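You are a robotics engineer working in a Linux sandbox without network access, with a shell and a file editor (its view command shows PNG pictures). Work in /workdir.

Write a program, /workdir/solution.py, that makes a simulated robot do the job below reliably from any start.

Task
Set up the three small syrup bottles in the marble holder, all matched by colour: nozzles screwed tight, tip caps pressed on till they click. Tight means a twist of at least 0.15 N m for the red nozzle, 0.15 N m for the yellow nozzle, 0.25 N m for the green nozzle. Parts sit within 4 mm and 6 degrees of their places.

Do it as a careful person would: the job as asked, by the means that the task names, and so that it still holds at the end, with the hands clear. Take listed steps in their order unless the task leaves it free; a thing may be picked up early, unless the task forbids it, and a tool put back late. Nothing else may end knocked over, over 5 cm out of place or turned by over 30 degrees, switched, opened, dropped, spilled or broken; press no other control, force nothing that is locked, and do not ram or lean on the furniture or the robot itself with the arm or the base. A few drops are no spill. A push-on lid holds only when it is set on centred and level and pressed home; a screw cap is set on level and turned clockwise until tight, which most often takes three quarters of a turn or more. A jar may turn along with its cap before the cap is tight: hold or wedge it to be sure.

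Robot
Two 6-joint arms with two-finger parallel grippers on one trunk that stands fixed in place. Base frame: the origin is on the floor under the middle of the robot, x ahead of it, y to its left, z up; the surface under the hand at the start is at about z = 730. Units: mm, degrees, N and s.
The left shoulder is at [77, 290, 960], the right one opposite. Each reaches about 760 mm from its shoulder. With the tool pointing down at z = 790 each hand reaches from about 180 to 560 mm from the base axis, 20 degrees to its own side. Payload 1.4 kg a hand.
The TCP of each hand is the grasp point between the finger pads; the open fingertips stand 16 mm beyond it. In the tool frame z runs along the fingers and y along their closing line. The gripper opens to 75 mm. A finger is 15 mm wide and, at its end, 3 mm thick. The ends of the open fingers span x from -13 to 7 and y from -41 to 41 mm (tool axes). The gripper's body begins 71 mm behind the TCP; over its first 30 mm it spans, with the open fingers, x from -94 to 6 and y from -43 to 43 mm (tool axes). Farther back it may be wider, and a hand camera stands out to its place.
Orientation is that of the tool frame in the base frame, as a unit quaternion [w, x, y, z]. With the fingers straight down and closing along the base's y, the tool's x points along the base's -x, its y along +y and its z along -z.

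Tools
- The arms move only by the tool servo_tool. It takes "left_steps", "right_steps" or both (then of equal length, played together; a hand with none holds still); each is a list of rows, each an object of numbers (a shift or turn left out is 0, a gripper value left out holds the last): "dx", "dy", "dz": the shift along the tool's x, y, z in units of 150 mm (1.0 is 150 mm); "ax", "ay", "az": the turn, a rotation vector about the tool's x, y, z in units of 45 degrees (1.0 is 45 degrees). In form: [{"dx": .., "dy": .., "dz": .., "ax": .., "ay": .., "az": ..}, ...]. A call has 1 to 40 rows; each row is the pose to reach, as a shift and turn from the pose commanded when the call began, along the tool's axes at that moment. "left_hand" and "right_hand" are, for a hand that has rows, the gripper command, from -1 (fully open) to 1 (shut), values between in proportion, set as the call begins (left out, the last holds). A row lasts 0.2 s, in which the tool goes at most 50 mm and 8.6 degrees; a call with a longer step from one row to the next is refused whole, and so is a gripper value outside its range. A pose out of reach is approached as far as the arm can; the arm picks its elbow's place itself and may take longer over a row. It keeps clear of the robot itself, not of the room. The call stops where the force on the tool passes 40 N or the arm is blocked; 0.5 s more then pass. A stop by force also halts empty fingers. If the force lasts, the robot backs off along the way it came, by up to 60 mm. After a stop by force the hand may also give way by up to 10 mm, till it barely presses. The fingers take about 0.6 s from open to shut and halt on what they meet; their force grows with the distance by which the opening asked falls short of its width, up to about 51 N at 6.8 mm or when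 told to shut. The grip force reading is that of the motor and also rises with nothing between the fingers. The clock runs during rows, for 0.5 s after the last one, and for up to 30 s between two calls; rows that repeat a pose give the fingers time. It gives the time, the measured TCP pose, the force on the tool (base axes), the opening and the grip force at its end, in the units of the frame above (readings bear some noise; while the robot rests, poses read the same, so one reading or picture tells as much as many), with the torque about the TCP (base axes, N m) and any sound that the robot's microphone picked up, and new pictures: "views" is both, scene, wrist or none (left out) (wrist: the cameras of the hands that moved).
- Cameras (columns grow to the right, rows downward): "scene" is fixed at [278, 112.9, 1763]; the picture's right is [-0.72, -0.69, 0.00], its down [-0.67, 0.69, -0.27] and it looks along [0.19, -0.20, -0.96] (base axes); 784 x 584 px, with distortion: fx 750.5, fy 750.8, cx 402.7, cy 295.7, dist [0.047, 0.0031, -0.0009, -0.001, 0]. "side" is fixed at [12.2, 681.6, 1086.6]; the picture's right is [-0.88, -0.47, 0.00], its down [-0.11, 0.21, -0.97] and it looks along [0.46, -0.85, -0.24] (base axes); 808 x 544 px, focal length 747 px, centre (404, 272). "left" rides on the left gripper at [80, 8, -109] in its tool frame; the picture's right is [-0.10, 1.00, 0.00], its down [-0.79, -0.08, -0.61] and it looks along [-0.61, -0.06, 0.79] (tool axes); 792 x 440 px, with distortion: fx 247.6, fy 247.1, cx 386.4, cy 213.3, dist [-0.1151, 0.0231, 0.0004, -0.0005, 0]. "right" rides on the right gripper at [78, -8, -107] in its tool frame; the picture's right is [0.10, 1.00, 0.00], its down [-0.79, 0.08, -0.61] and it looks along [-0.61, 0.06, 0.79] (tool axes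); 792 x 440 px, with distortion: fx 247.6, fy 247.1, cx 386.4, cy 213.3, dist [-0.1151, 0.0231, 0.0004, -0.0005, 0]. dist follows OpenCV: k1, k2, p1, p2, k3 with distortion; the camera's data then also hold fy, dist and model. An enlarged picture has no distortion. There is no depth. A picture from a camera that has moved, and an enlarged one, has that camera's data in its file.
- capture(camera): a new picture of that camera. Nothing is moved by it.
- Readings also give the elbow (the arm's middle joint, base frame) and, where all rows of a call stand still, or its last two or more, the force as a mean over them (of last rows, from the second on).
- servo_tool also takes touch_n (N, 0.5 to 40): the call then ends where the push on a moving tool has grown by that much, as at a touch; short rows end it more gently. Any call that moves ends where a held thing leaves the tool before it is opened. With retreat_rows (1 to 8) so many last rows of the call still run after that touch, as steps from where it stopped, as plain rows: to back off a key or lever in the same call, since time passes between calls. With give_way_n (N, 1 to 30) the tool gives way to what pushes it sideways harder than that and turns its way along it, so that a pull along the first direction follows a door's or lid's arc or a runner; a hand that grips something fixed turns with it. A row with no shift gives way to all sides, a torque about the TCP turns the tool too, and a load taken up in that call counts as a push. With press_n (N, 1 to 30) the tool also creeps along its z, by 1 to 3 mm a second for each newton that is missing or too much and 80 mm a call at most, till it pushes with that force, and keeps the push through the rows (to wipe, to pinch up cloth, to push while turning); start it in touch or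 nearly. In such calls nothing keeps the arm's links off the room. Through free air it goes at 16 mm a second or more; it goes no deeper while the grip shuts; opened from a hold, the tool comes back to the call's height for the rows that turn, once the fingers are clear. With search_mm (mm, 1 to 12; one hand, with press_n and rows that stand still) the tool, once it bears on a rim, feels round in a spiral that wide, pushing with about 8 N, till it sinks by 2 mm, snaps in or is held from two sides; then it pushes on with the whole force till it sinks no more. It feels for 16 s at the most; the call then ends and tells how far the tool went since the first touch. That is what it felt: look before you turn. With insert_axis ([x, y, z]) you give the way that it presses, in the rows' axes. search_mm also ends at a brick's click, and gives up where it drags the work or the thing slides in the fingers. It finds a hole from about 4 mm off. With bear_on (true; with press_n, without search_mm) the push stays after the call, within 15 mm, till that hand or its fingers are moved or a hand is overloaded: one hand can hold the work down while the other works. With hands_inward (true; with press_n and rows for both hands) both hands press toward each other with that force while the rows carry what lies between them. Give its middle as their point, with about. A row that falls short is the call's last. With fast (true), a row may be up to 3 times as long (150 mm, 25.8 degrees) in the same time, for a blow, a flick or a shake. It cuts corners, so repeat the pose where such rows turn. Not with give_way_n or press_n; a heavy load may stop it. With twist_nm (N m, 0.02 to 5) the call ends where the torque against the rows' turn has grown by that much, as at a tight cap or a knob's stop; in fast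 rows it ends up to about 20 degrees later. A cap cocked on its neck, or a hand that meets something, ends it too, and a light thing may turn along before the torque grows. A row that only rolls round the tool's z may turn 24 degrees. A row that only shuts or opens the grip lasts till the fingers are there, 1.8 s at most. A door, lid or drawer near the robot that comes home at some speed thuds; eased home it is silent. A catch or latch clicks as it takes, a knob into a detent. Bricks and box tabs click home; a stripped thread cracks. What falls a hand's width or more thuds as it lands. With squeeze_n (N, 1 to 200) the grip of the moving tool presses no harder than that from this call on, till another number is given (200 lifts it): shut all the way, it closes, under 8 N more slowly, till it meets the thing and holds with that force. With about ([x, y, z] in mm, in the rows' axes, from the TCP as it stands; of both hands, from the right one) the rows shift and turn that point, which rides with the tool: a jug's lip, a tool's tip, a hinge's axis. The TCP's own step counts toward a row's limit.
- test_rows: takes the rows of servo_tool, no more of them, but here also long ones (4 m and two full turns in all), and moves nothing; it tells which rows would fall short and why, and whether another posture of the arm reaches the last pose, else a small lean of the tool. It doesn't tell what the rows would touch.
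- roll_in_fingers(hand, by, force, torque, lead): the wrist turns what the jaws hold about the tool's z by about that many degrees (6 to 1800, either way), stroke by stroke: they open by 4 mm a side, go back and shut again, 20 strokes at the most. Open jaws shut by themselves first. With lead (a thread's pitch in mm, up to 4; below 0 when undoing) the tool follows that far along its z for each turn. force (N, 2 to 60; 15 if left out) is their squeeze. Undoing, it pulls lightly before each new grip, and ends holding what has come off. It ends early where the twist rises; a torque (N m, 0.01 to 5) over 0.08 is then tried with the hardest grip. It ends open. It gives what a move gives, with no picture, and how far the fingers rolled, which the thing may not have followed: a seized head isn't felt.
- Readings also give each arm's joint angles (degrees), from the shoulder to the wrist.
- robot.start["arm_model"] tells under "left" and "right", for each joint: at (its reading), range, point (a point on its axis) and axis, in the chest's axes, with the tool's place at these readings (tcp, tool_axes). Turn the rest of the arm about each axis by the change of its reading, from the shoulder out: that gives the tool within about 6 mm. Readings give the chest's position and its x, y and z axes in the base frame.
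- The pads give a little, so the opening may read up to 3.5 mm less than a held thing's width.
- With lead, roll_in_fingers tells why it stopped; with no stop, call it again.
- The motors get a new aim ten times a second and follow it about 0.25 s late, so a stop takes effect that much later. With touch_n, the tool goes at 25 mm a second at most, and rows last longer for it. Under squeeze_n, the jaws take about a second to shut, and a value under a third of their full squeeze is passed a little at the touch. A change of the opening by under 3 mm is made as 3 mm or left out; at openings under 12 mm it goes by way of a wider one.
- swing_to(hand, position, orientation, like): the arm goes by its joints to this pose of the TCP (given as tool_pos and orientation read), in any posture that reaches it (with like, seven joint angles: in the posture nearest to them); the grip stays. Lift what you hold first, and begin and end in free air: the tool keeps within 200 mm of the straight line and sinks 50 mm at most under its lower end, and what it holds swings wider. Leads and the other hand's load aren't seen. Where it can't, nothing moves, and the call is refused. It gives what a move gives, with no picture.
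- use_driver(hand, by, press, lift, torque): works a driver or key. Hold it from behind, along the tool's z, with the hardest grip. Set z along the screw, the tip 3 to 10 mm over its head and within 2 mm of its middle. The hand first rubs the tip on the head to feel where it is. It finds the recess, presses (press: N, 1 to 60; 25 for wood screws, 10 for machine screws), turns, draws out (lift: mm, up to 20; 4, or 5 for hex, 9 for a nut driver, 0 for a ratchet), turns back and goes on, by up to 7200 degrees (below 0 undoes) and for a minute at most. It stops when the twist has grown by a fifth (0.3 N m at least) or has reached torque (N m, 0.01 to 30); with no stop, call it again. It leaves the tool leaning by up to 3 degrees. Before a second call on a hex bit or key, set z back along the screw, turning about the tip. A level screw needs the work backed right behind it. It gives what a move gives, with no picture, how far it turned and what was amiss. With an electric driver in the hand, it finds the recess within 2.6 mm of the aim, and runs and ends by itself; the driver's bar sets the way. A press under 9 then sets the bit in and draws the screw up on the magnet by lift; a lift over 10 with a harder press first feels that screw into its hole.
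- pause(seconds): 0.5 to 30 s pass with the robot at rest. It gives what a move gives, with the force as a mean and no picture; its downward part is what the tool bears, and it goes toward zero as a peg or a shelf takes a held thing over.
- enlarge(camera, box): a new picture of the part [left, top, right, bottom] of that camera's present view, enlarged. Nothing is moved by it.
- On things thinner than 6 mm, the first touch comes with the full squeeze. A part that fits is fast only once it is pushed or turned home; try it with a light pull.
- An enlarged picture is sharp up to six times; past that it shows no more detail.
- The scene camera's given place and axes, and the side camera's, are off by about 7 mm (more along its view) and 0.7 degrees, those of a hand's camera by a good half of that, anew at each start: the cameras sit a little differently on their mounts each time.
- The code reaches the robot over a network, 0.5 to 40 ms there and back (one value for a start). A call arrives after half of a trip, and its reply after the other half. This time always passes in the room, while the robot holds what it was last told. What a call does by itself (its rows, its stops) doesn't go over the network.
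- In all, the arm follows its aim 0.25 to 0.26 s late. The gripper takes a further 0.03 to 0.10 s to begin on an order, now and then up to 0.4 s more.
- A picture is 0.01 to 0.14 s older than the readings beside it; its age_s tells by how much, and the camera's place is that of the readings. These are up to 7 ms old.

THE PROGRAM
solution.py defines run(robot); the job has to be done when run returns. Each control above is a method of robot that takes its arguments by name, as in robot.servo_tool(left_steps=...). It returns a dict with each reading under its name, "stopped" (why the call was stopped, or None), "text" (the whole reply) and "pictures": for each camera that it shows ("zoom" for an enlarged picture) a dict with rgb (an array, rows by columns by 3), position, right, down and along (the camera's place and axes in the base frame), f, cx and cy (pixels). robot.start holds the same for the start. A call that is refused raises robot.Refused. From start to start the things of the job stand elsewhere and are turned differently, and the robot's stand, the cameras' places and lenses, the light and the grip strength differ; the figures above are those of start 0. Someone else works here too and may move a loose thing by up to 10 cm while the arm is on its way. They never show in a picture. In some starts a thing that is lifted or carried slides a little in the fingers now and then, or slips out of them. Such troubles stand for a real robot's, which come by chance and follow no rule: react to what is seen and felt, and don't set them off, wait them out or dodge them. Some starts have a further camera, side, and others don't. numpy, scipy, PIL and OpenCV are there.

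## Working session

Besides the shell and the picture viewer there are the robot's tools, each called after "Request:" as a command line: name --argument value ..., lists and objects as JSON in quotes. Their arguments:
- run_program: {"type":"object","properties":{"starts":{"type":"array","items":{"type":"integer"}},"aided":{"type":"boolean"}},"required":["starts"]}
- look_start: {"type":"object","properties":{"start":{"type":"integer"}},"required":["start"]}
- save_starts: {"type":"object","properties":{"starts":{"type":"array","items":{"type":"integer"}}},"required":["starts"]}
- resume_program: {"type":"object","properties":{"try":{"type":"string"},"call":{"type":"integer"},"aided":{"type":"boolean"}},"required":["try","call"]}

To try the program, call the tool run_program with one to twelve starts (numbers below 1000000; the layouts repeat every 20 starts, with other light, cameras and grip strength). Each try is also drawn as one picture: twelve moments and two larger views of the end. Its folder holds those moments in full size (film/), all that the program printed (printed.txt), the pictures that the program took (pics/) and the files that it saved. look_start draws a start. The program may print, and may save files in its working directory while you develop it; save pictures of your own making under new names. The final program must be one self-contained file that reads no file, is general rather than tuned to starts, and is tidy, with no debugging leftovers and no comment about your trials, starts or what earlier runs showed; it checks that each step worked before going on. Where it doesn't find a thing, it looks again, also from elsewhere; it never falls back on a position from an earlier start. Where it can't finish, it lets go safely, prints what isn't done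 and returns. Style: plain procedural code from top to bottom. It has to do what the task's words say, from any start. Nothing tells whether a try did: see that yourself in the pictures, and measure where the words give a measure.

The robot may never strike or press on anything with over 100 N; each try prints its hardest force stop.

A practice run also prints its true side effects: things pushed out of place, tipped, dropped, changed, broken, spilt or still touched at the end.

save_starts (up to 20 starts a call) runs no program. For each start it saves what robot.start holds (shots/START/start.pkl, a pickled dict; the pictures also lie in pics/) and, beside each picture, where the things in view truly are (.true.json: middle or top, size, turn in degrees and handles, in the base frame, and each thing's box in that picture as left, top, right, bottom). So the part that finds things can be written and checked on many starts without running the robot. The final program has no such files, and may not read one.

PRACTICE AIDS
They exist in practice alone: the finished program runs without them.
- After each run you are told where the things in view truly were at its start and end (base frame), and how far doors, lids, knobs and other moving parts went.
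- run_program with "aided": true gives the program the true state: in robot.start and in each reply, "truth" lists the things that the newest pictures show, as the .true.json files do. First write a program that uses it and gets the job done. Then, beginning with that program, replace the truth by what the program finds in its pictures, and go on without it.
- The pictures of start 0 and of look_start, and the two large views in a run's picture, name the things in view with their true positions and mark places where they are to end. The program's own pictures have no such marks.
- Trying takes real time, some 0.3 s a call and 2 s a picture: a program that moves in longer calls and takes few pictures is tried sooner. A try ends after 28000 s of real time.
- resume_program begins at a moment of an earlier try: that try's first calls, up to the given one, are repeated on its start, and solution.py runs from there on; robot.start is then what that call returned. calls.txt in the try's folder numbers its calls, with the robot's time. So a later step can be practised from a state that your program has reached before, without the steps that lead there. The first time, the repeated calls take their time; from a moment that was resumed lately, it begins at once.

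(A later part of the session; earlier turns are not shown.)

```bash
cd /workdir; cat src/e_grip.py; cat dev/mock.py; cat dev/full.py; cat dev/ed.py dev/seg.sh dev/pic.py
```

```text
# ---------------------------------------------------------------- choosing grips and places

PINCH = np.array([1.0, 0.0, 8.5])
FINGER_CORNERS = np.array([(7.5, 0, 13.85), (-5, 0, 13.85), (-16, 0, 1)])
HEADINGS = np.arange(0, 360, 7.5) * DEG
TILTS = np.arange(-30, 55, 5) * DEG
GRIP_HEIGHT = {"bottle": 80.0, "nozzle": 8.0, "cap": 0.0}
WIDTH = {"bottle": 47.0, "nozzle": 39.4, "cap": 14.0}
OPENING = {"bottle": 75, "nozzle": 62, "cap": 38}
STAND_OFF = 50.0
BETWEEN_ARMS = np.array([375.0, 0.0, TABLE])


def pointing(heading, tilt):
    """The tool leaning from straight down, its fingers toward the heading and closing level."""
    return spin(UP * heading) @ spin(EY * (np.pi - tilt))


def heading_of(T):
    return np.arctan2(-T[0, 1], T[1, 1])


def swung(T, point, angle):
    """T turned about the upright through a point."""
    return shift(*point) @ spin(UP * angle) @ shift(*-np.asarray(point)) @ T


def backed_off(T):
    return T @ shift(0, 0, -STAND_OFF)


@contextmanager
def supposing(thing, at):
    """Lets a plan be weighed as if a part were somewhere else."""
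    really, thing.at = thing.at, at
    try:
        yield
    finally:
        thing.at = really


def pinch(kind, at, heading, tilt):
    """The tool pose that pinches a part, with the fingertips just above the part's lowest point."""
    T = shift(*apply(at, UP * GRIP_HEIGHT[kind])) @ pointing(heading, tilt) @ shift(*-PINCH)
    lowest = apply(at, SOLIDS[kind][0])[:, 2].min()
    return shift(0, 0, max(lowest + 1.8 - apply(T, FINGER_CORNERS)[:, 2].min(), 0)) @ T


def placing(T, at, point, up=UP):
    """The pose nearest to T that has a part, held at this place, at a point with its own direction up on top."""
    R = turn_onto((T @ at)[:3, :3] @ up, UP) @ T[:3, :3]
    return pose(R, point - R @ at[:3, 3])


def swing_cost(hand, start, goal):
    """A cost for carrying a part level from one pose to another; infinite if the arm can't."""
    if not is_level_move(start, goal):
        return 0
    step = np.r_[(goal - start)[:3, 3], 0, 0, swing_angle(hand, start, goal)]
    on_the_way = [shift(0, 0, 30) @ nudged(start, step * share) for share in (0.25, 0.5, 0.75)]
    return abs(step[5]) / (40 * DEG) + max(reach_cost(hand, T) for T in on_the_way) / 2


def best_place(hand, start, thing, held, point, up):
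    """The cost and the pose of the best heading for a hand, now at start, to have a held thing at a point."""
    T, best_cost, best = placing(start, held, point, up), np.inf, None
    for option in [swung(T, point, angle) for angle in HEADINGS]:
        cost = reach_cost(hand, shift(0, 0, 42) @ option) / 2 + reach_cost(hand, option @ shift(0, 0, -25)) / 2
        if cost < best_cost:
            cost += swing_cost(hand, start, option)
        if cost < best_cost:
            cost += pose_cost(hand, option, WIDTH[thing.kind] + 8, stack_of(thing))
        if cost < best_cost:
            best_cost, best = cost, option
    return best_cost, best


def best_grip(thing, point, upright=True, hands=HANDS, tilts=TILTS):
    """The best grip for bringing a part to a point, upright or as it lies; None if there is none."""
    best, heading_sets = Record(cost=np.inf), [HEADINGS]
    best_tilt = 35 * DEG * (upright and is_lying(thing.at))
    if is_lying(thing.at):
        heading_sets = [[np.arctan2(thing.at[1, 2], thing.at[0, 2]) + quarter * np.pi / 2]
                        for quarter in ((0, 2) if upright else (0, 2, 1, 3))]

    def cost_of(hand, T):
        failures = sum(length(step_between(T, bad) * np.repeat((1, 80), 3)) < 25 for bad in world.bad_grips)
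        cost = 15 * failures + reach_cost(hand, backed_off(T)) / 2
        return cost if cost == np.inf else cost + pose_cost(hand, T, OPENING[thing.kind], stack_of(thing))

    for tilt, hand, headings in product(sorted(tilts, key=lambda tilt: abs(tilt - best_tilt)), hands, heading_sets):
        cost = abs(tilt - best_tilt) / (6 * DEG) + length(thing.at[:2, 3] - foot(hand)[:2]) / 60
        if cost < best.cost:
            options = [pinch(thing.kind, thing.at, heading, tilt) for heading in headings]
            costs = [cost_of(hand, T) for T in options]
            cost, T = cost + min(costs), options[np.argmin(costs)]
        if cost < best.cost:
            held = inverse(T) @ thing.at
            more, end = best_place(hand, T, thing, held, point, UP if upright else thing.at[2, :3])
            if cost + more < best.cost:
                best = Record(cost=cost + more, hand=hand, pose=T, tilt=tilt, result=end @ held)
    return best if best.cost < np.inf else None


def free_spots(but):
    """Spots in front of the robot where a part could stand, each with a cost for what is near it."""
    spots = box(np.arange(260, 500, 20), np.arange(-240, 241, 20), [TABLE])
    rooms = np.min([distance_to(thing, spots + 5 * UP) for thing in resting_things(but)], 0)
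    bare = world.bare[cells(spots[:, None] + np.vstack([circle(r, 0, ANGLES[::4])[0] for r in (15, 35)]))].all(1)
    return [(max(105 - room, 0) / 4, spot) for room, spot in zip(rooms[bare], spots[bare]) if room > 42]


def screwing_arc(hand, spot, but, mate_balls=None):
    """The longest run of headings, clockwise, over which a hand can turn the nozzle of a bottle here."""
    seat, runs = shift(*spot + UP * NOZZLE_SEAT), [[]]
    for heading in np.arctan2(*(spot - foot(hand))[1::-1]) + np.arange(130, -131, -10) * DEG:
        T = pinch("nozzle", seat, heading, 0)
        free = reach_cost(hand, T) < 6 and reach_cost(hand, shift(0, 0, 25) @ T) < np.inf
        if free:
            points, radii = arm_balls(hand, joints_for(hand, T), 54)
            free = intrusion(points, radii) < 5 and clearances(points, radii, resting_things(but)).min() > 8
        if free and mate_balls:
            free = arm_distance((points[radii > 0], radii[radii > 0]), mate_balls) > 14
        runs = runs[:-1] + [runs[-1] + [heading]] if free else runs + [[]]
    return max(runs, key=len)


def steadying_pose(spot, heading, tilt):
    """The tool pose that holds a bottle from the side, low enough to leave its neck free."""
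    T = shift(*spot) @ pointing(heading, tilt)
    return shift(0, 0, TABLE + 9 - apply(T, (-96, 0, -54))[2]) @ T


def best_hold(spot, but):
    """The best way for one hand to hold a bottle at a spot while the other turns its nozzle, or None."""
    holds = []
    for hand, heading, tilt in product(HANDS, HEADINGS, DEG * np.array([-68, -71, -74, -77, -80])):
        T = steadying_pose(spot, heading, tilt)
        cost = pose_cost(hand, T, 75, but)
        if cost < np.inf:
            cost += pose_cost(hand, T @ shift(0, 0, -40), 75, but) / 2
            holds.append(Record(cost=cost, hand=hand, pose=T))
    best = Record(cost=np.inf)
    for hold in sorted(holds, key=lambda hold: hold.cost)[:6]:
        if hold.cost < best.cost:
            balls = arm_balls(hold.hand, joints_for(hold.hand, hold.pose), WIDTH["bottle"])
            hold.arc = screwing_arc(other_hand(hold.hand), spot, but, balls)
            hold.cost += np.inf if len(hold.arc) < 5 else 3 * max(10 - len(hold.arc), 0)
            best = min(best, hold, key=lambda option: option.cost)
    return best if best.cost < np.inf else None


def best_work_spot(thing, loose_parts):
    """Where a bottle, or a nozzle with it, should stand for both hands to work on it; None if there's no room."""
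    but, here, options = stack_of(thing), np.r_[thing.at[:2, 3], TABLE], []
    for cost, spot in [(-6, here)] + free_spots(but):
        cost += sum(max(125 - length((part.at[:3, 3] - spot)[:2]), 0) for part in loose_parts) / 2
        options.append((cost + length(spot - BETWEEN_ARMS) / 10, spot))
    best_cost, best, tried = np.inf, None, []
    for cost, spot in sorted(options, key=lambda option: option[0]):
        if cost + 16 < best_cost and len(tried) < 30 and all(length(spot - other) > 25 for other in tried):
            tried.append(spot)
            hold = best_hold(spot, but)
            point = np.r_[spot[:2], thing.at[2, 3]]
            if hold and cost + hold.cost < best_cost and (spot is here or best_grip(thing, point)):
                best_cost, best = cost + hold.cost, spot
    return best


"""Kinematic dry run of the planning chain: python mock.py pkl..."""
from pic import *
import traceback
W=world
def fake_order(control,**k):
    assert control=='servo_tool',control
    dt=0.5
    for h in HANDS:
        if h+'_steps' in k:
            rows=k[h+'_steps']; dt+=0.2*len(rows); r=rows[-1]; v=np.array([r.get(a,0) for a in ROW_KEYS])
            T=read_pose(h)@nudged(np.eye(4),np.r_[v[:3]*150,v[3:]*45*DEG]); setpose(h,T)
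            if leeway(h,joints(h))<-0.5: print('    !! leeway',h,leeway(h,joints(h)),joints(h)/DEG)
        if h+'_hand' in k:
            g=(1-k[h+'_hand'])*37.5; dt+=0.8
            if g<1:
                T=tool(h); near=min([t for t in W.things.values() if t.kind!='holder'],key=lambda t:distance_to(t,apply(T,[PINCH]))[0])
                g=(20 if abs(T[:3,1]@place_of(near)[:3,2])>0.7 else WIDTH[near.kind])-1
            W.now[h+'_finger_gap']=g
    W.now['t']+=dt; W.now['text']='click'; W.now['stopped']=None
    return W.now
def setpose(h,T):
    v=turn_vector(T[:3,:3]); a=length(v); W.now.update({h+'_tool_pos':T[:3,3],h+'_orientation':[np.cos(a/2),*(v/a*np.sin(a/2))]})
def stroke(nozzle,heading):
    follow(nozzle.hand,screw_path(nozzle,turn_left_to(nozzle.hand,heading),0,5*DEG)); nozzle.at=inverse(tool(nozzle.hand))@shift(*place_of(nozzle)[:2,3],TABLE+108); return True
core.order=fake_order; core.look_around=lambda *a:None; core.look_closely=lambda *a:None; core.hole_evidence=lambda *a:1; core.tightening_stroke=stroke; core.gauge_cap=lambda c:None
def snap(cap,tip):
    move(cap.hand,shift(0,0,-15)@tool(cap.hand)); return True
core.snap_home=snap
plain_send=core.send
def send(hand,aims,**o):
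    s=plain_send(hand,aims,**o); held=[t for t in W.things.values() if t.hand==hand]
    for t in held:   # things rest on what is under them
        low=min(height_of(p)-(7 if p.kind=='cap' else 0) for p in stack_of(t))
        if low<0: setpose(hand,shift(0,0,-low)@read_pose(hand)); W.aim[hand]=read_pose(hand)
    return s
core.send=send
log=[]
def spy(name,fmt):
    f=getattr(core,name)
    def g(*a,**k):
        r=f(*a,**k); s=fmt(a,r)
        if s: log.append(s)
        return r
    setattr(core,name,g)
spy('move_over',lambda a,r:'MOVE %s->(%d,%d)'%(a[0].kind,*a[1][:2]))
spy('steady',lambda a,r:'hold %s arc%d c%.0f'%(r.hand[0],len(r.arc),r.cost))
spy('take',lambda a,r:r and '%s:%s t%.0f'%(a[0].kind[0].upper(),a[0].hand[0],np.arcsin(tool(a[0].hand)[2,0]*-1)/DEG))
plain_way=core.best_way
def best_way(hand,ways,room):
    way=plain_way(hand,ways,room); L=load_of(hand)
    if room==14: log.append('h%.0f'%max(min(apply(T@at,SOLIDS[k][0])[:,2].min() for k,at in L)-TABLE for T in way))
    return way
core.best_way=best_way
def load(path):
    d=pickle.load(open(path,'rb'))
    if isinstance(d,tuple): W.calibration,W.things,W.chart,W.bare=d
    else: vars(W).update(d)
    fake_now(); W.now.update(t=0,text='',left_ft_torque=[0]*3,right_ft_torque=[0]*3,left_wrist_force=[0]*3,right_wrist_force=[0]*3)
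    W.aim={h:read_pose(h) for h in HANDS}; W.setbacks,W.bad_grips,W.tight,W.heard=0,[],set(),''
if __name__=='__main__':
  flip=int(sys.argv[1])
  for path in sys.argv[2:]:
    load(path); print('==',path,'holder',W.things['holder',None].at[:2,3].round(),'%.0f'%(np.arctan2(*W.things['holder',None].at[1::-1,0])/DEG),flush=True)
    for c in COLOURS:
        cap=W.things['cap',c]
        if flip and is_lying(cap.at): cap.at=cap.at@spin(EY*np.pi)
    for col in sorted(COLOURS,key=lambda c:-well_of(c)[0]):
        log.clear(); t0=time.process_time(); r0=W.now['t']
        try:
            for step in (core.set_nozzle_on,core.tighten,core.press_cap_on,core.seat_bottle): step(*parts_of(col))
        except Trouble as e:
            print('  ',col,' '.join(log),'TROUBLE',step.__name__,e,flush=True); break
        print('  ',col,' '.join(log),'| cpu %.0f robot %.0f'%(time.process_time()-t0,W.now['t']-r0),flush=True)
import sys; sys.path.insert(0,'/workdir/dev')
from x import *
import core; wire(core)
from core import *
trace(core,['back_out','look_again','find_everything'])
def run(robot):
    guard(4200)
    count=[0]
    def keep(name):
        f=getattr(core,name)
        def g(*a):
            count[0]+=1; checkpoint(world,'c%d'%count[0]); return f(*a)
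        setattr(core,name,g)
    for n in ('set_nozzle_on','tighten','press_cap_on','seat_bottle','back_out'): keep(n)
    core.run(robot)
    order('capture',camera='scene')
    print('END',truth(world,*PARTS))
def sub(path, old, new, count=1):
    path='/workdir/src/'+path; s=open(path).read(); assert old in s, (path, old[:60]); open(path,'w').write(s.replace(old,new,count))
def cut(path, a, b, new):
    path='/workdir/src/'+path; s=open(path).read(); i=s.index(a); j=s.index(b,i+1) if b else len(s); open(path,'w').write(s[:i]+new+s[j:])
#!/bin/sh
# seg.sh RUN from to : log lines for calls from..to
awk -v a=$2 -v b=$3 '{ if (match($0,/\[[0-9]+/)) n=substr($0,RSTART+1,RLENGTH-1)+0; if (n>=a && n<=b && $0 !~ /best_grip|checkpoint/) print }' /workdir/runs/$1/log.txt | sed 's/ cpu[0-9.]*//; s/  */ /g' | cut -c1-${4:-200}
from x import *
import core, json, cv2, glob
from core import *
def picture(path):
    d=json.load(open(path.replace('.png','.json'))); d=dict(d); d['rgb']=cv2.imread(path)[:,:,::-1].copy(); return d
def state(run,name):
    vars(world).update(pickle.load(open(f'/workdir/runs/{run}/{name}.pkl','rb')))
def fake_now(gaps=(75,75)):
    world.now={}
    for h,g in zip(HANDS,gaps):
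        T=links(h,PARK)[0]; v=turn_vector(T[:3,:3]); a=length(v)
        world.now.update({h+'_tool_pos':T[:3,3],h+'_orientation':[np.cos(a/2),*(v/a*np.sin(a/2))],h+'_finger_gap':g})
def overlay(look,things,hand_wood=None):
    im=np.clip(look.rgb*world.wood[look.hand],0,255).astype(np.uint8)[:,:,::-1].copy()
    for t in things:
        T=place_of(t,[look]); P=contour(t,look.view@T)[0]; px,ok=locate(look,apply(T,P))
        for p in px[ok]: cv2.circle(im,(int(round(p[0]*8)),int(round(p[1]*8))),8,(255,255,0),-1,cv2.LINE_AA,3)
    return im
def setpose(h,T):
    v=turn_vector(T[:3,:3]); a=length(v); world.now.update({h+'_tool_pos':T[:3,3],h+'_orientation':[np.cos(a/2),*(v/a*np.sin(a/2))]})
def saved_look(h,path):
    p=picture(path); setpose(h,given_pose(p)@inverse(world.mount[h])); return make_look(h,p)
```

```bash
cd /workdir; sed -n 1,330p src/b_vis.py
```

```text
# ---------------------------------------------------------------- shapes

# Convex pieces of the round parts as (radius, height) profiles; a cap's hole is at its low end.
PROFILES = {
    "nozzle": [[(19.7, 0), (19.7, 14.2), (18.6, 15.3)], [(8.3, 15.3), (7.0, 25.6)],
               [(3.3, 25.6), (2.2, 38.6)]],
    "cap": [[(7.0, -10), (7.0, 9.4), (6.4, 10)]],
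    "bottle": [[(23.5, 0), (23.5, 96), (16.0, 107)], [(16.0, 107), (16.0, 120)]],
}
# The same parts roughly, as cylinders (radius, bottom, top).
CYLINDERS = {"nozzle": [(19.7, 0, 15.3), (8.0, 15.3, 25.6), (3.3, 25.6, 38.6)], "cap": [(7, -10, 10)],
             "bottle": [(23.5, 0, 102), (16, 102, 120)]}
LABEL, CAP_RIMS = [(23.65, 34.8), (23.65, 65.0)], [(6.85, -9.7), (6.86, 9.43)]
HOLDER_HALF, HOLDER_HEIGHT, HOLDER_RIM = (115.0, 38.0), 36.0, 34.0
NECK_TOP, NOZZLE_SEAT, NOZZLE_TIP, CAP_SEAT, WELL_FLOOR, PITCH = 120.0, 107.6, 38.6, 36.0, 8.0, 3.0
WELL_RADIUS, WELLS = 24.3, {"red": -74.0, "yellow": 0.0, "green": 74.0}
# Straight stretches of a finger's outline, as (x, distance out from the pad, z), and their outer side.
FINGER_LINES = [((7.5, 2.9, 10.4), (7.5, 6.3, -8.6), (0, 1, 0)), ((7.5, 9.55, -19.6), (7.5, 15.85, -34.6), (0, 1, 0)),
                ((3.5, 0, 13.85), (-2.5, 0, 13.85), (0, 0, 1)), ((-6.7, 0, 11.1), (-15, 0, 1.9), (-1, 0, 1))]
# Convex pieces of a finger, as (x, thickness, z).
FINGER_PIECES = [[(7, 2.5, 15.5), (-5, 2.5, 15.5), (7, 7, -12), (-27, 7, -12)],
                 [(7, 7, -12), (-27, 7, -12), (7, 23, -48), (-60, 20, -38), (7, 25, -70),
                  (-60, 25, -70)],
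                 [(-60, 20, -38), (-94, 23, -52), (-94, 23, -62), (-60, 25, -70)]]
ANGLES = np.arange(48) * np.pi / 24


def circle(radius, z, angles):
    """Points of a level circle, their tangents and their outward directions."""
    c, s = np.cos(angles), np.sin(angles)
    out = np.array([c, s, 0 * c]).T
    return radius * out + z * UP, np.array([-s, c, 0 * c]).T, out


def segment(a, b, outward, spacing):
    a, b = np.array(a, float), np.array(b, float)
    n = int(length(b - a) / spacing)
    return (a + (b - a) * (np.arange(n)[:, None] + 0.5) / max(n, 1),
            np.tile((b - a) / length(b - a), (n, 1)), np.tile(outward, (n, 1)))


def joined(parts):
    return [np.vstack(column) for column in zip(*parts)]


def revolved(profile):
    return np.vstack([circle(r, z, ANGLES[::2])[0] for r, z in profile])


def box(xs, ys, zs):
    return np.array(list(product(xs, ys, zs)), float)


SOLIDS = {kind: [revolved(profile) for profile in PROFILES[kind]] for kind in PROFILES}
SYRUP = revolved([(23.5, 0), (23.5, 65.0)])
SOLIDS["holder"] = [box(*[(-half, half) for half in HOLDER_HALF], (0, HOLDER_HEIGHT))]


@cache
def finger_solids(gap):
    pieces = [np.array([(x, s * (gap / 2 + k * w), z) for x, w, z in piece for k in (0, 1)])
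              for s in (-1, 1) for piece in FINGER_PIECES]
    return pieces + [box((-94, 7), (-45, 45), (-57, -90))]


def flat(points):
    """Points in a camera's frame, projected onto its plane at unit distance."""
    return points[..., :2] / np.maximum(points[..., 2:], 1.0)


def within(corners, xy, margin=0.0):
    hull = cv2.convexHull(np.float32(corners))[:, 0].astype(float)
    edge = np.roll(hull, -1, 0) - hull
    normal = np.c_[edge[:, 1], -edge[:, 0]] / (np.hypot(*edge.T)[:, None] + 1e-12)
    return (xy @ normal.T - (hull * normal).sum(1)).max(-1) < margin


def is_hidden(pieces, xy, margin):
    hidden = np.zeros(len(xy), bool)
    for piece in pieces if len(xy) else ():
        corners = flat(piece)
        if (corners.min(0) - margin < xy.max(0)).all() and (corners.max(0) + margin > xy.min(0)).all():
            hidden |= within(corners, xy, margin)
    return hidden


def silhouette(profile, eye, band=False):
    """The outline of a round piece seen from eye; of a band, that of its outer face."""
    distance, heading = np.hypot(eye[0], eye[1]), np.arctan2(eye[1], eye[0])
    corners = np.array([(0, profile[0][1])] + profile + [(0, profile[-1][1])], float)
    run = np.diff(corners, axis=0)
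    normal = np.c_[run[:, 1], -run[:, 0]] / np.hypot(*run.T)[:, None]
    facing = (normal[:, :1] * (distance * np.cos(ANGLES) - corners[:-1, :1])
              + normal[:, 1:] * (eye[2] - corners[:-1, 1:]) > 0)
    parts = []
    for k in range(1, len(corners) - 1):
        keep = facing[1] if band else facing[k - 1] != facing[k]
        keep = keep & (np.arange(len(ANGLES)) % max(1, int(10 / corners[k, 0])) == 0)
        points, tangents, out = circle(*corners[k], ANGLES[keep] + heading)
        mean = normal[k - 1] + normal[k]
        parts.append((points, tangents, UP * mean[1] + out * mean[0] * (not band)))
    for k in range(1, len(corners) - 2):
        cosine = (corners[k, 0] - normal[k, 1] * (eye[2] - corners[k, 1]) / normal[k, 0]) / distance
        for sign in (-1, 1) if abs(cosine) < 1 else ():
            out = turn(UP * (heading + sign * np.arccos(cosine))) @ EX
            ends = [r * out + z * UP for r, z in corners[k:k + 2]]
            parts.append(segment(*ends, normal[k, 0] * out + normal[k, 1] * UP, 2.0))
    return joined(parts)


def rims_between_fingers(cap, eye):
    """What a hand's camera sees of a cap in its fingers: the rim of the end that faces it, and the other's near arc."""
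    points, tangents, out = joined([circle(*rim, np.arange(96) * np.pi / 48) for rim in CAP_RIMS])
    keep = (abs(points @ cap.at[1, :3]) < 5.2) & ((points[:, 2] * (eye[2] - points[:, 2]) > 0) | (out @ eye > 0))
    return points[keep], tangents[keep], out[keep]


def contour(thing, seen_as):
    """Points, tangents and outward directions of the edges that a thing shows to a camera."""
    eye = inverse(seen_as)[:3, 3]
    if thing.kind == "fingers":
        half = EY * thing.look.gap / 2
        return joined([segment((a + half) * m, (b + half) * m, out * m, 1.0) for a, b, out in FINGER_LINES
                       for m in np.array([[1, 1, 1], [1, -1, 1]])])
    if thing.kind == "holder":
        x, y = HOLDER_HALF
        parts = [segment((8 - x, s * y, HOLDER_RIM), (x - 8, s * y, HOLDER_RIM), s * EY, 8) for s in (-1, 1)]
        parts += [segment((s * x, 8 - y, HOLDER_RIM), (s * x, y - 8, HOLDER_RIM), s * EX, 6) for s in (-1, 1)]
        points, tangents, out = circle(WELL_RADIUS, HOLDER_RIM, ANGLES[::2])
        return joined(parts + [(points + EX * at, tangents, -out) for at in WELLS.values()])
    if thing.kind == "bottle":
        return silhouette(LABEL, eye, band=True)
    if thing.kind == "cap" and thing.hand:
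        return rims_between_fingers(thing, eye)
    parts = []
    for k, profile in enumerate(PROFILES[thing.kind]):
        part = silhouette(profile, eye)
        others = [apply(seen_as, solid) for j, solid in enumerate(SOLIDS[thing.kind]) if j != k]
        keep = ~is_hidden(others, flat(apply(seen_as, part[0])), 0.8 / length(eye))
        parts.append([column[keep] for column in part])
    return joined(parts)


# ---------------------------------------------------------------- pictures

HUES = {"red": (1, 0), "green": (-1, 0), "yellow": (0, -1)}
EDGE_INSET = 0.2
# How far a part may be from where it is thought to be, along and about the axes of its pose's frame.
STANDING_SD = np.array([40, 40, 0.3, 0.002, 0.002, 1e-4])
LYING_SD = np.array([40, 40, 0.3, 0.002, 0.002, 1.0])
HELD_SD = np.array([3.0, 0.6, 3.0, 0.005, 0.1, 0.005])
MOUNTED_SD = np.array([40, 40, 1.0, 0.002, 0.002, 1e-4])
FIXED_SD = np.full(6, 1e-4)
HAND_SD = np.r_[np.full(3, 0.7), np.full(3, 0.12 * DEG)]


def given_pose(picture):
    u, _, v = np.linalg.svd(np.array([picture["right"], picture["down"], picture["along"]]).T)
    return pose(u @ v, picture["position"])


def make_look(hand, picture):
    """A picture of a hand's camera, in colours relative to the table's wood, and where it was taken."""
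    look = Record(hand=hand, gap=gap_of(hand), slack=np.zeros(6), q=joints(hand),
                  f=np.array([picture["f"], picture.get("fy", picture["f"])]),
                  centre=np.array([picture["cx"], picture["cy"]]) - 0.5,
                  distortion=picture.get("dist", np.zeros(5)),
                  rgb=cv2.GaussianBlur(picture["rgb"].astype(np.float32), (0, 0), 0.7))
    place_camera(look)
    if hand not in world.wood:
        pixels, inside = locate(look, box(np.arange(330, 600, 6), np.arange(-220, 220, 6), [TABLE]))
        world.wood[hand] = np.median(sample(look.rgb, pixels[inside]), 0)
    look.rgb /= world.wood[hand]
    return look


def place_camera(look):
    look.tool = nudged(true_tool(look.hand, look.q), look.slack)
    look.eye = look.tool @ true_mount(look.hand)
    look.view = inverse(look.eye)
    return look.eye


def to_pixels(look, xy):
    k1, k2, p1, p2, k3 = look.distortion
    x, y = xy[..., 0], xy[..., 1]
    r2 = x * x + y * y
    gain = 1 + r2 * (k1 + r2 * (k2 + r2 * k3))
    return look.centre + look.f * np.stack([x * gain + 2 * p1 * x * y + p2 * (r2 + 2 * x * x),
                                            y * gain + p1 * (r2 + 2 * y * y) + 2 * p2 * x * y], -1)


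def in_frame(look, pixels):
    return ((pixels > 0) & (pixels < np.array(look.rgb.shape[1::-1]) - 1)).all(-1)


def locate(look, points):
    """The pixels of points in the base frame, and which of them lie in the picture."""
    seen = apply(look.view, points)
    pixels = to_pixels(look, flat(seen))
    return pixels, in_frame(look, pixels) & (seen[..., 2] > 20)


def rays_through(look, pixels):
    xy = (pixels - look.centre) / look.f
    for _ in range(10):
        xy = xy + (pixels - to_pixels(look, xy)) / look.f
    return np.c_[xy, np.ones(len(xy))]


def ground_points(eye, rays, height):
    """Where a camera's rays come down to a height above the table."""
    rays = rays @ eye[:3, :3].T
    return eye[:2, 3] + rays[:, :2] * (TABLE + height - eye[2, 3]) / np.minimum(rays[:, 2:], -1e-3)


def sample(image, pixels):
    grid = np.clip(pixels, -1e4, 1e4).astype(np.float32)
    if grid.size == 0:
        return np.zeros(grid.shape[:-1] + image.shape[2:], np.float32)
    if grid.ndim == 2:
        return sample(image, grid[None])[0]
    return cv2.remap(image, grid, None, cv2.INTER_LINEAR, borderMode=cv2.BORDER_REPLICATE)


def chroma(rgb):
    """How much redder and how much bluer than the table's wood, whatever the brightness."""
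    logs = np.log(rgb + 0.07)
    return np.stack([logs[..., 0] - logs[..., 1], logs[..., 2] - logs[..., 1]], -1)


def is_coloured(rgb, colour):
    red, blue = np.moveaxis(chroma(rgb), -1, 0)
    if colour == "red":
        return (red > 0.25) & (blue > -0.3)
    if colour == "green":
        return (red < -0.36) & (blue < -0.35 * red)
    return (blue < -0.24) & (abs(red) < 0.12 - 0.3 * blue)


def is_wood(rgb):
    red, blue = np.moveaxis(chroma(rgb), -1, 0)
    return (abs(red) < 0.13) & (abs(blue + 0.6 * red) < 0.13) & (rgb[..., 1] > 0.4)


def likeness(rgb, thing):
    """A measure that falls where a line across a thing's edge leaves the thing."""
    if thing.kind == "fingers":
        return -0.5 * np.log(rgb[..., :2].mean(-1) + 0.07)
    if thing.kind == "holder":
        return np.log(rgb[..., 2] + 0.07)
    strength = np.tanh(chroma(rgb) @ HUES[thing.colour] / 1.2)
    return strength - (thing.kind == "bottle") * 0.3 * np.log(rgb.mean(-1) + 0.07) * (strength > 0.15)


def is_lying(at):
    return abs(at[2, 2]) < 0.95


def new_thing(kind, colour, at, hand=None, sd=None):
    """A part; its pose is in the base frame, or relative to the hand or to the part that bears it."""
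    if sd is None:
        sd = LYING_SD if kind == "holder" or is_lying(at) else STANDING_SD if at[2, 3] < TABLE + 50 else MOUNTED_SD
    return Record(kind=kind, colour=colour, at=at, hand=hand, bearer=None, sd=sd, fit=0.0, shown=0)


def name_of(thing):
    return thing.kind if thing.colour is None else f"{thing.colour} {thing.kind}"


def root_of(thing):
    return thing if thing.bearer is None else root_of(thing.bearer)


def stack_of(thing):
    """A part and all the parts that are fixed to it."""
    return [thing] + [other for other in world.things.values() if other.bearer is thing]


def place_of(thing, looks=()):
    """A thing's pose in the base frame."""
    if thing.bearer is not None:
        return place_of(thing.bearer, looks) @ thing.at
    if thing.hand is None:
        return thing.at
    own = [look.tool for look in looks if look.hand == thing.hand]
    return (own[0] if own else tool(thing.hand)) @ thing.at


def distance_to(thing, points):
    """How far points in the base frame lie outside a thing."""
    local = apply(inverse(place_of(thing)), points)
    if thing.kind == "holder":
        excess = [abs(local - UP * HOLDER_HEIGHT / 2) - (*HOLDER_HALF, HOLDER_HEIGHT / 2)]
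    else:
        radius = np.hypot(local[..., 0], local[..., 1])
        excess = [np.stack([radius - r, abs(local[..., 2] - (low + high) / 2) - (high - low) / 2], -1)
                  for r, low, high in CYLINDERS[thing.kind]]
    return np.min([np.linalg.norm(np.maximum(e, 0), axis=-1) + np.minimum(e.max(-1), 0) for e in excess], 0)


def blockers(look, thing, looks=()):
    """The corners, in a camera's frame, of the pieces that may hide a thing from it."""
    if thing.kind == "fingers" or thing.kind == "cap" and thing.hand:
        return []
    T = place_of(thing, looks)
    bodies = [(look.tool, finger_solids(round(look.gap)))]
    mate = other_hand(look.hand)
    if length((tool(mate) - T)[:3, 3]) < 150:
        bodies.append((tool(mate), finger_solids(round(gap_of(mate)))))
    for other in world.things.values():
        at = place_of(other, looks)
        nearer = length((at - look.eye)[:3, 3]) < length((T - look.eye)[:3, 3])
        if other.bearer is not None and name_of(other.bearer) == name_of(thing):
            at, nearer = T @ other.at, other.kind == "cap"
        if name_of(other) != name_of(thing) and (nearer or thing.kind == "holder"):
            bodies.append((at, SOLIDS[other.kind]))
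    pieces = [apply(look.view @ at, solid) for at, solids in bodies for solid in solids]
    return [piece for piece in pieces if piece[:, 2].min() > 5]


def find_edges(look, thing, seen_as, reach, pieces):
    """Looks for a thing's edges up to reach (mm) to either side of where they are expected."""
    points, tangents, outward = contour(thing, seen_as)
    R, f = seen_as[:3, :3], look.f[0]
    seen = apply(seen_as, points)
    xy = flat(seen)
    along = flat(seen + 0.01 * tangents @ R.T) - xy
    normal = np.c_[along[:, 1], -along[:, 0]] / (np.hypot(*along.T)[:, None] + 1e-15)
    normal *= np.sign(((flat(seen + 0.01 * outward @ R.T) - xy) * normal).sum(1))[:, None]
```

```bash
cd /workdir; sed -n 330,640p src/b_vis.py
```

```text
    normal *= np.sign(((flat(seen + 0.01 * outward @ R.T) - xy) * normal).sum(1))[:, None]
    scale = f / max(length(seen_as[:3, 3]), 60)
    span = max(reach * scale, 2.5)
    step = max(0.6, span / 14)
    width = max(2, round(max(2.0, 0.45 * scale) / step))
    half = int(span / step) + width + 1
    offsets = np.arange(-half, half + 1) * step / f
    pixels = to_pixels(look, xy[:, None] + offsets[:, None] * normal[:, None])
    shown = (seen[:, 2] > 25) & (np.hypot(*xy.T) < 1.9) & in_frame(look, pixels).all(1)
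    shown &= ~is_hidden(pieces, xy, 0.02)
    points, xy, normal, rgb = points[shown], xy[shown], normal[shown], sample(look.rgb, pixels[shown])
    rows, spots = np.arange(len(xy)), np.arange(width + 1, 2 * half - width)
    sums = np.c_[np.zeros(len(xy)), np.cumsum(likeness(rgb, thing), 1)]
    inner = (sums[:, spots] - sums[:, spots - width]) / width
    drop = inner - (sums[:, spots + width + 1] - sums[:, spots + 1]) / width
    best = (drop * (1 - 0.4 * ((spots - half) * step / span) ** 2)).argmax(1)
    found = (drop[rows, best] > 0.07) & (best > 0) & (best < len(spots) - 1)
    if thing.kind != "holder":
        found &= inner[rows, best] > 0.12
    across = rgb[rows[:, None], spots[best][:, None] + np.arange(-width - 1, width + 2)]
    contrast = across[:, :1] - across[:, -1:]
    share = ((across - across[:, -1:]) * contrast).sum(2) / ((contrast ** 2).sum(2) + 1e-9)
    edge = offsets[spots[best]] + ((np.clip(share, 0, 1).sum(1) - width - 1.5) * step + EDGE_INSET) / f
    return Record(points=points[found], normal=normal[found], shown=len(xy), scale=scale,
                  level=((xy * normal).sum(1) + edge)[found])


def adjust(looks, things, reaches, loose=(), hands=()):
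    """Fits the things' poses, the places of the loose looks and the hands' calibrations to edges.

    Each thing's fit becomes the share of its edges in view that lie where they should.
    """
    starts = [thing.at for thing in things]
    priors = [CALIBRATION_SD] * len(hands) + [HAND_SD] * len(loose) + [thing.sd for thing in things]
    sd, cuts = np.concatenate(priors), np.cumsum([len(prior) for prior in priors])[:-1]
    x = np.concatenate([world.calibration[hand] for hand in hands] + [look.slack for look in loose]
                       + [np.zeros(6)] * len(things))

    def poses(values):
        parts = np.split(values.copy(), cuts)
        world.calibration.update(zip(hands, parts))
        for look, slack in zip(loose, parts[len(hands):]):
            look.slack = slack
            place_camera(look)
        for thing, start, step in zip(things, starts, parts[-len(things):]):
            thing.at = nudged(start, step)
        return np.array([look.eye for look in looks] + [place_of(thing, looks) for thing in things])

    back = np.linalg.inv(poses(x))
    moves = np.array([(poses(x + step) @ back - np.eye(4)) / step.sum() for step in np.diag(sd * 1e-5)])
    slopes = moves[:, :, (0, 1, 2, 2, 0, 1), (3, 3, 3, 1, 2, 0)].transpose(1, 2, 0)
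    for reach in reaches:
        bodies, pairs = poses(x), []
        for (i, look), (j, thing) in product(enumerate(looks), enumerate(things, len(looks))):
            if thing.kind != "fingers" or thing.look is look:
                pairs.append((i, j, find_edges(look, thing, look.view @ bodies[j], reach,
                                               blockers(look, thing, looks))))
        for _ in range(3):
            bodies = poses(x)
            weight, pull = np.diag(sd ** -2), -x / sd ** 2
            for i, j, edges in pairs:
                points, look = apply(bodies[j], edges.points), looks[i]
                seen = apply(look.view, points)
                edges.miss = ((flat(seen) * edges.normal).sum(1) - edges.level) * look.f[0]
                slope = np.c_[edges.normal, -(edges.normal * flat(seen)).sum(1)] / seen[:, 2:]
                slope = look.f[0] * slope @ look.view[:3, :3]
                jacobian, chain = np.c_[slope, np.cross(points, slope)], slopes[j] - slopes[i]
                spread = max(0.35, reach * edges.scale / 6)
                trust = 0.3 * min(1, edges.scale) / (spread ** 2 + edges.miss ** 2)
                weight += chain.T @ (jacobian.T * trust @ jacobian) @ chain
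                pull -= chain.T @ (jacobian.T @ (trust * edges.miss))
            x = x + np.linalg.solve(weight, pull)
    poses(x)
    for j, thing in enumerate(things, len(looks)):
        own = [edges for _, k, edges in pairs if k == j]
        hits = sum((abs(edges.miss) < 0.55 + 0.25 * edges.scale).sum() for edges in own)
        thing.shown = sum(edges.shown for edges in own)
        thing.fit = hits / max(thing.shown, 20)


# ---------------------------------------------------------------- finding the parts

# The height of a part's patch of colour, and the least and the greatest area of it.
PATCHES = {"bottle": (42, 250, 9000), "nozzle": (9, 600, 3200), "cap": (7, 70, 750)}
CELL = 5.0
CHART_X, CHART_Y = np.arange(120, 900, CELL), np.arange(-650, 650, CELL)
CHART_SPOTS = box(CHART_X, CHART_Y, [TABLE]).reshape(len(CHART_X), -1, 3)


def colour_patches(look, colour, wood_share=0.15):
    """The rays round each patch of a colour that has at least this share of wood about it."""
    mask = cv2.morphologyEx(np.uint8(is_coloured(look.rgb, colour)), cv2.MORPH_CLOSE, np.ones((3, 3)))
    patches = []
    for outline in cv2.findContours(mask, cv2.RETR_EXTERNAL, cv2.CHAIN_APPROX_NONE)[0]:
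        out = outline[:, 0] - outline[:, 0].mean(0)
        around = outline[:, 0] + out * (0.2 + 3 / (np.hypot(*out.T)[:, None] + 1e-6))
        if len(outline) >= 10 and is_wood(sample(look.rgb, around)).mean() >= wood_share:
            patches.append(rays_through(look, cv2.convexHull(outline)[:, 0]))
    return patches


def likely_places(look, patches, kind, base=0.0):
    """The middles of the patches that have about the size of a part and lie on the bench."""
    height, least, most = PATCHES[kind]
    moments = [cv2.moments(np.float32(ground_points(look.eye, rays, base + height))) for rays in patches]
    places = [np.array([m["m10"], m["m01"]]) / m["m00"] for m in moments if least < m["m00"] < most]
    return [p for p in places if 130 < p[0] < 830 and abs(p[1]) < 580]


def agree_roughly(looks):
    """Finds calibrations under which the patches of colour fall together on the table."""
    spots = []
    for (i, look), (c, colour) in product(enumerate(looks), enumerate(COLOURS)):
        patches = colour_patches(look, colour, 0.55)
        for k, kind in enumerate(("cap", "nozzle")):
            for x, y in likely_places(look, patches, kind):
                spots.append((i, 2 * c + k, *apply(look.view, (x, y, TABLE + 8))))
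    spots = np.array(spots).reshape(-1, 5)
    origin, sort = spots[:, 0], spots[:, 1]

    def gaps(hands, x):
        """The offsets between like spots of different looks; x is in standard deviations."""
        world.calibration.update(zip(hands, x.reshape(len(hands), -1) * CALIBRATION_SD))
        own = [i for i, look in enumerate(looks) if look.hand in hands]
        points = np.vstack([ground_points(place_camera(looks[i]), spots[origin == i, 2:], 8) for i in own])
        a, b = origin[np.isin(origin, own)], sort[np.isin(origin, own)]
        first, second = np.nonzero((a[:, None] < a) & (b[:, None] == b))
        return points[first] - points[second]

    def closeness(offsets, spread):
        return np.exp(-(offsets ** 2).sum(1) / (2 * spread ** 2))

    def refine(hands, x, spreads):
        for spread in spreads:
            offsets = gaps(hands, x)
            slope = np.stack([(gaps(hands, x + step) - offsets).ravel() * 1e3 for step in np.eye(len(x)) * 1e-3])
            for _ in range(4):
                trust = slope * np.repeat(closeness(offsets, spread), 2) / spread ** 2
                step = np.linalg.solve(trust @ slope.T + np.eye(len(x)), -trust @ offsets.ravel() - x)
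                x, offsets = x + step, offsets + (step @ slope).reshape(-1, 2)
        return closeness(gaps(hands, x), 6).sum() - 0.2 * x @ x, x

    trials = np.zeros((9 ** 3, len(CALIBRATION_SD)))
    trials[:, 3:6] = box(*[np.linspace(-2.6, 2.6, 9)] * 3)
    found = []
    for hand in HANDS:
        best = sorted(trials, key=lambda x: 0.3 * x @ x - closeness(gaps([hand], x), 18).sum())[:5]
        found.append(max((refine([hand], x, (20, 12, 7)) for x in best), key=lambda result: result[0])[1])
    refine(HANDS, np.concatenate(found), (30, 18, 10, 6, 4))


def cover(look, thing):
    """How much of a thing's outline is filled with its colour, less the colour around it."""
    seen_as = look.view @ place_of(thing, [look])
    body = apply(seen_as, SYRUP if thing.kind == "bottle" else SOLIDS[thing.kind][0])
    if body[:, 2].min() < 25:
        return None
    corners, rim = flat(body), 3 / length(seen_as[:3, 3])
    xy = np.stack(np.meshgrid(*np.linspace(corners.min(0) - 3 * rim, corners.max(0) + 3 * rim, 20).T), -1)
    xy = xy.reshape(-1, 2)
    pixels = to_pixels(look, xy)
    shown = in_frame(look, pixels) & (np.hypot(*xy.T) < 1.9) & ~is_hidden(blockers(look, thing, [look]), xy, 0.02)
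    inside, around = within(corners, xy), ~within(corners, xy, rim)
    if (shown & inside).sum() < 0.6 * inside.sum() or not (shown & around).any():
        return None
    coloured = is_coloured(sample(look.rgb, pixels), thing.colour)
    return coloured[shown & inside].mean() - 2 * coloured[shown & around].mean()


def mean_cover(looks, thing):
    covers = [c for c in (cover(look, thing) for look in looks) if c is not None]
    return sum(max(c, 0) for c in covers) / (len(covers) + 0.3)


def resting_poses(kind, x, y, base):
    if kind != "cap":
        return [shift(x, y, TABLE + base)]
    return [shift(x, y, TABLE + 10)] + [shift(x, y, TABLE + 7) @ spin(UP * heading) @ spin(EY * np.pi / 2)
                                        for heading in ANGLES[:24:4]]


def detect(looks, kind, colour, base=0.0):
    """The part of this kind and colour, standing this high, that best explains the pictures, or None."""
    places = []
    for look in looks:
        patches = colour_patches(look, colour, 0 if base else 0.15)
        below = likely_places(look, patches, "bottle") if base > NOZZLE_SEAT - 5 else []
        for p in likely_places(look, patches, kind, base) + below:
            if all(length(p - known) > 5 for known in places):
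                places.append(p)
    guesses = [[new_thing(kind, colour, at) for at in resting_poses(kind, *p, base)] for p in places]
    best, best_score = None, 0.25
    for options in sorted(guesses, key=lambda options: -mean_cover(looks, options[0]))[:3]:
        for thing in options[:1] + sorted(options[1:], key=lambda option: -mean_cover(looks, option))[:2]:
            adjust(looks, [thing], (4, 2, 1.5) if kind == "cap" else (8, 4, 2, 1.5))
            score = thing.fit * np.sqrt(mean_cover(looks, thing))
            if score > best_score:
                best, best_score = thing, score
        if best_score > 0.6:
            break
    return best


def detect_holder(looks):
    """The holder is the best match of a pale bar with three darker wells, seen from above."""
    cell = 4.0
    grid = np.stack(np.meshgrid(np.arange(200, 850, cell), np.arange(-400, 450, cell),
                                [TABLE + HOLDER_RIM], indexing="ij"), -1)[:, :, 0]
    total, count = np.zeros(grid.shape[:2]), np.full(grid.shape[:2], 0.01)
    for look in looks:
        pixels, inside = locate(look, grid)
        pale = np.log(sample(look.rgb, pixels)[..., 2] + 0.07)
        total, count = total + np.clip(pale, -0.1, 0.6) * inside, count + inside
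    paleness, best = np.float32(total / count), (0, None)
    offsets = np.stack(np.meshgrid(*[np.arange(-34, 35) * cell] * 2, indexing="ij"), -1)
    for heading in np.arange(0, 180, 4) * DEG:
        local = offsets @ turn(UP * heading)[:2, :2]
        beyond = (abs(local) - HOLDER_HALF).max(-1)
        wells = np.min([np.hypot(local[..., 0] - x, local[..., 1]) for x in WELLS.values()], 0) < WELL_RADIUS
        top, around = (beyond < 0) & ~wells, (beyond > 2) & (beyond < 16)
        pattern = top / top.sum() - 0.5 * wells / wells.sum() - 0.5 * around / around.sum()
        match = cv2.filter2D(paleness, -1, np.float32(pattern))
        x, y, _ = grid[np.unravel_index(match.argmax(), match.shape)]
        if match.max() > best[0]:
            best = match.max(), pose(turn(UP * heading), (x, y, TABLE))
    if best[1] is None:
        return None
    holder = new_thing("holder", None, best[1])
    adjust(looks, [holder], (8, 4, 2, 2))
    return holder if holder.fit > 0.25 else None


def label_evidence(looks, holder):
    """Above zero where the holder's colour labels are on the side that its pose puts them."""
    evidence = 0.0
    for look, sign, (colour, x) in product(looks, (1, -1), WELLS.items()):
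        eye = apply(inverse(holder.at), look.eye[:3, 3])
        spots = box(sign * (x + np.arange(-22, 23, 4)), [-sign * HOLDER_HALF[1]], (11, 15, 19, 23))
        slant = -sign * (eye[1] - spots[0, 1]) / length(eye - spots.mean(0))
        points = apply(holder.at, spots)
        pixels, shown = locate(look, points)
        shown &= ~is_hidden(blockers(look, holder, looks), flat(apply(look.view, points)), 0.02)
        if slant > 0.12 and shown.any():
            coloured = is_coloured(sample(look.rgb, pixels[shown]), colour)
            evidence += sign * slant * shown.mean() * (coloured.mean() - 0.2)
    return evidence


def hole_evidence(looks, cap):
    """Above zero where a cap's hole is at the end that its pose puts it."""
    evidence, T = 0.0, place_of(cap, looks)
    for look, sign in product(looks, (1, -1)):
        eye = apply(inverse(T), look.eye[:3, 3])
        slant = (-sign * eye[2] - 10) / length(eye)
        points = apply(T, np.vstack([circle(r, -10 * sign, ANGLES[::4])[0] for r in (1.8, 5.5)]))
        pixels, shown = locate(look, points)
        shown &= ~is_hidden(blockers(look, cap, looks), flat(apply(look.view, points)), 0.0)
        hole_size = 8 * slant * look.f[0] / length(eye)
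        if slant > 0.15 and hole_size > 2 and shown[:12].sum() > 5 and shown[12:].sum() > 3:
            light = np.log(sample(look.rgb, pixels).max(1) + 0.05)
            darker = np.median(light[12:][shown[12:]]) - np.median(light[:12][shown[:12]])
            evidence += sign * min(hole_size / 8, 2) ** 2 * np.clip(darker / 0.12 - 1, -1, 1)
    return evidence


def make_sense_of(sights, finger_looks):
    """Calibrates both arms from the pictures, and finds all the parts in them."""
    world.things = {}
    agree_roughly(sights)
    fingers = [new_thing("fingers", None, np.eye(4), look.hand, FIXED_SD) for look in finger_looks]
    for thing, look in zip(fingers, finger_looks):
        thing.look = look
    for wanted, reaches in ((PARTS[:4], (8, 5, 3, 2, 1.5)), (PARTS, (3, 1.5)), (PARTS, (1.5,))):
        for kind, colour in wanted:
            if (kind, colour) not in world.things or world.things[kind, colour].fit < 0.6:
                thing = detect_holder(sights) if kind == "holder" else detect(sights, kind, colour)
                if thing:
                    world.things[kind, colour] = thing
        adjust(sights + finger_looks, list(world.things.values()) + fingers, reaches,
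               sights + finger_looks, HANDS)


def chart_table(sights):
    """Guesses the height of all that is no part of the job from where the bare table can't be seen."""
    layers = np.array([CHART_SPOTS + UP * height for height in (0, 45, 85)])
    clear = np.zeros(layers.shape[:3], bool)
    for look, (k, layer) in product(sights, enumerate(layers)):
        mat = (chroma(look.rgb)[..., 0] < -0.18) & (look.rgb[..., 1] > 0.6)
        pixels, inside = locate(look, layer)
        clear[k] |= inside & (sample(cv2.erode(np.float32(is_wood(look.rgb) | mat), np.ones((3, 3))), pixels) > 0.9)
    parts = np.any([distance_to(thing, CHART_SPOTS) < 22 for thing in world.things.values()], 0)
    bare = (cv2.medianBlur(np.uint8(clear[0]), 5) > 0) | parts
    taken = ~bare & ((np.cumsum(bare, 0) > 0) | (CHART_X[:, None] > 340))
    inset = CELL * cv2.distanceTransform(np.uint8(taken), cv2.DIST_L2, 3)
    amid_table = bare & ~parts & (np.cumsum(bare, 0) > 8) & np.roll(clear[1] & clear[2], -8, 0)
    posts = cv2.dilate(np.uint8(~clear[1] & ~clear[2] & amid_table), np.ones((7, 7))) > 0
    near = CHART_X[:, None] < 540
    world.chart = np.minimum(np.maximum(3 * inset + 30 * taken, 110 * (posts & near)), np.where(near, 110, 330))
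    world.bare, world.wide_chart = bare & ~posts, cv2.dilate(np.float32(world.chart), np.ones((11, 11)))
```

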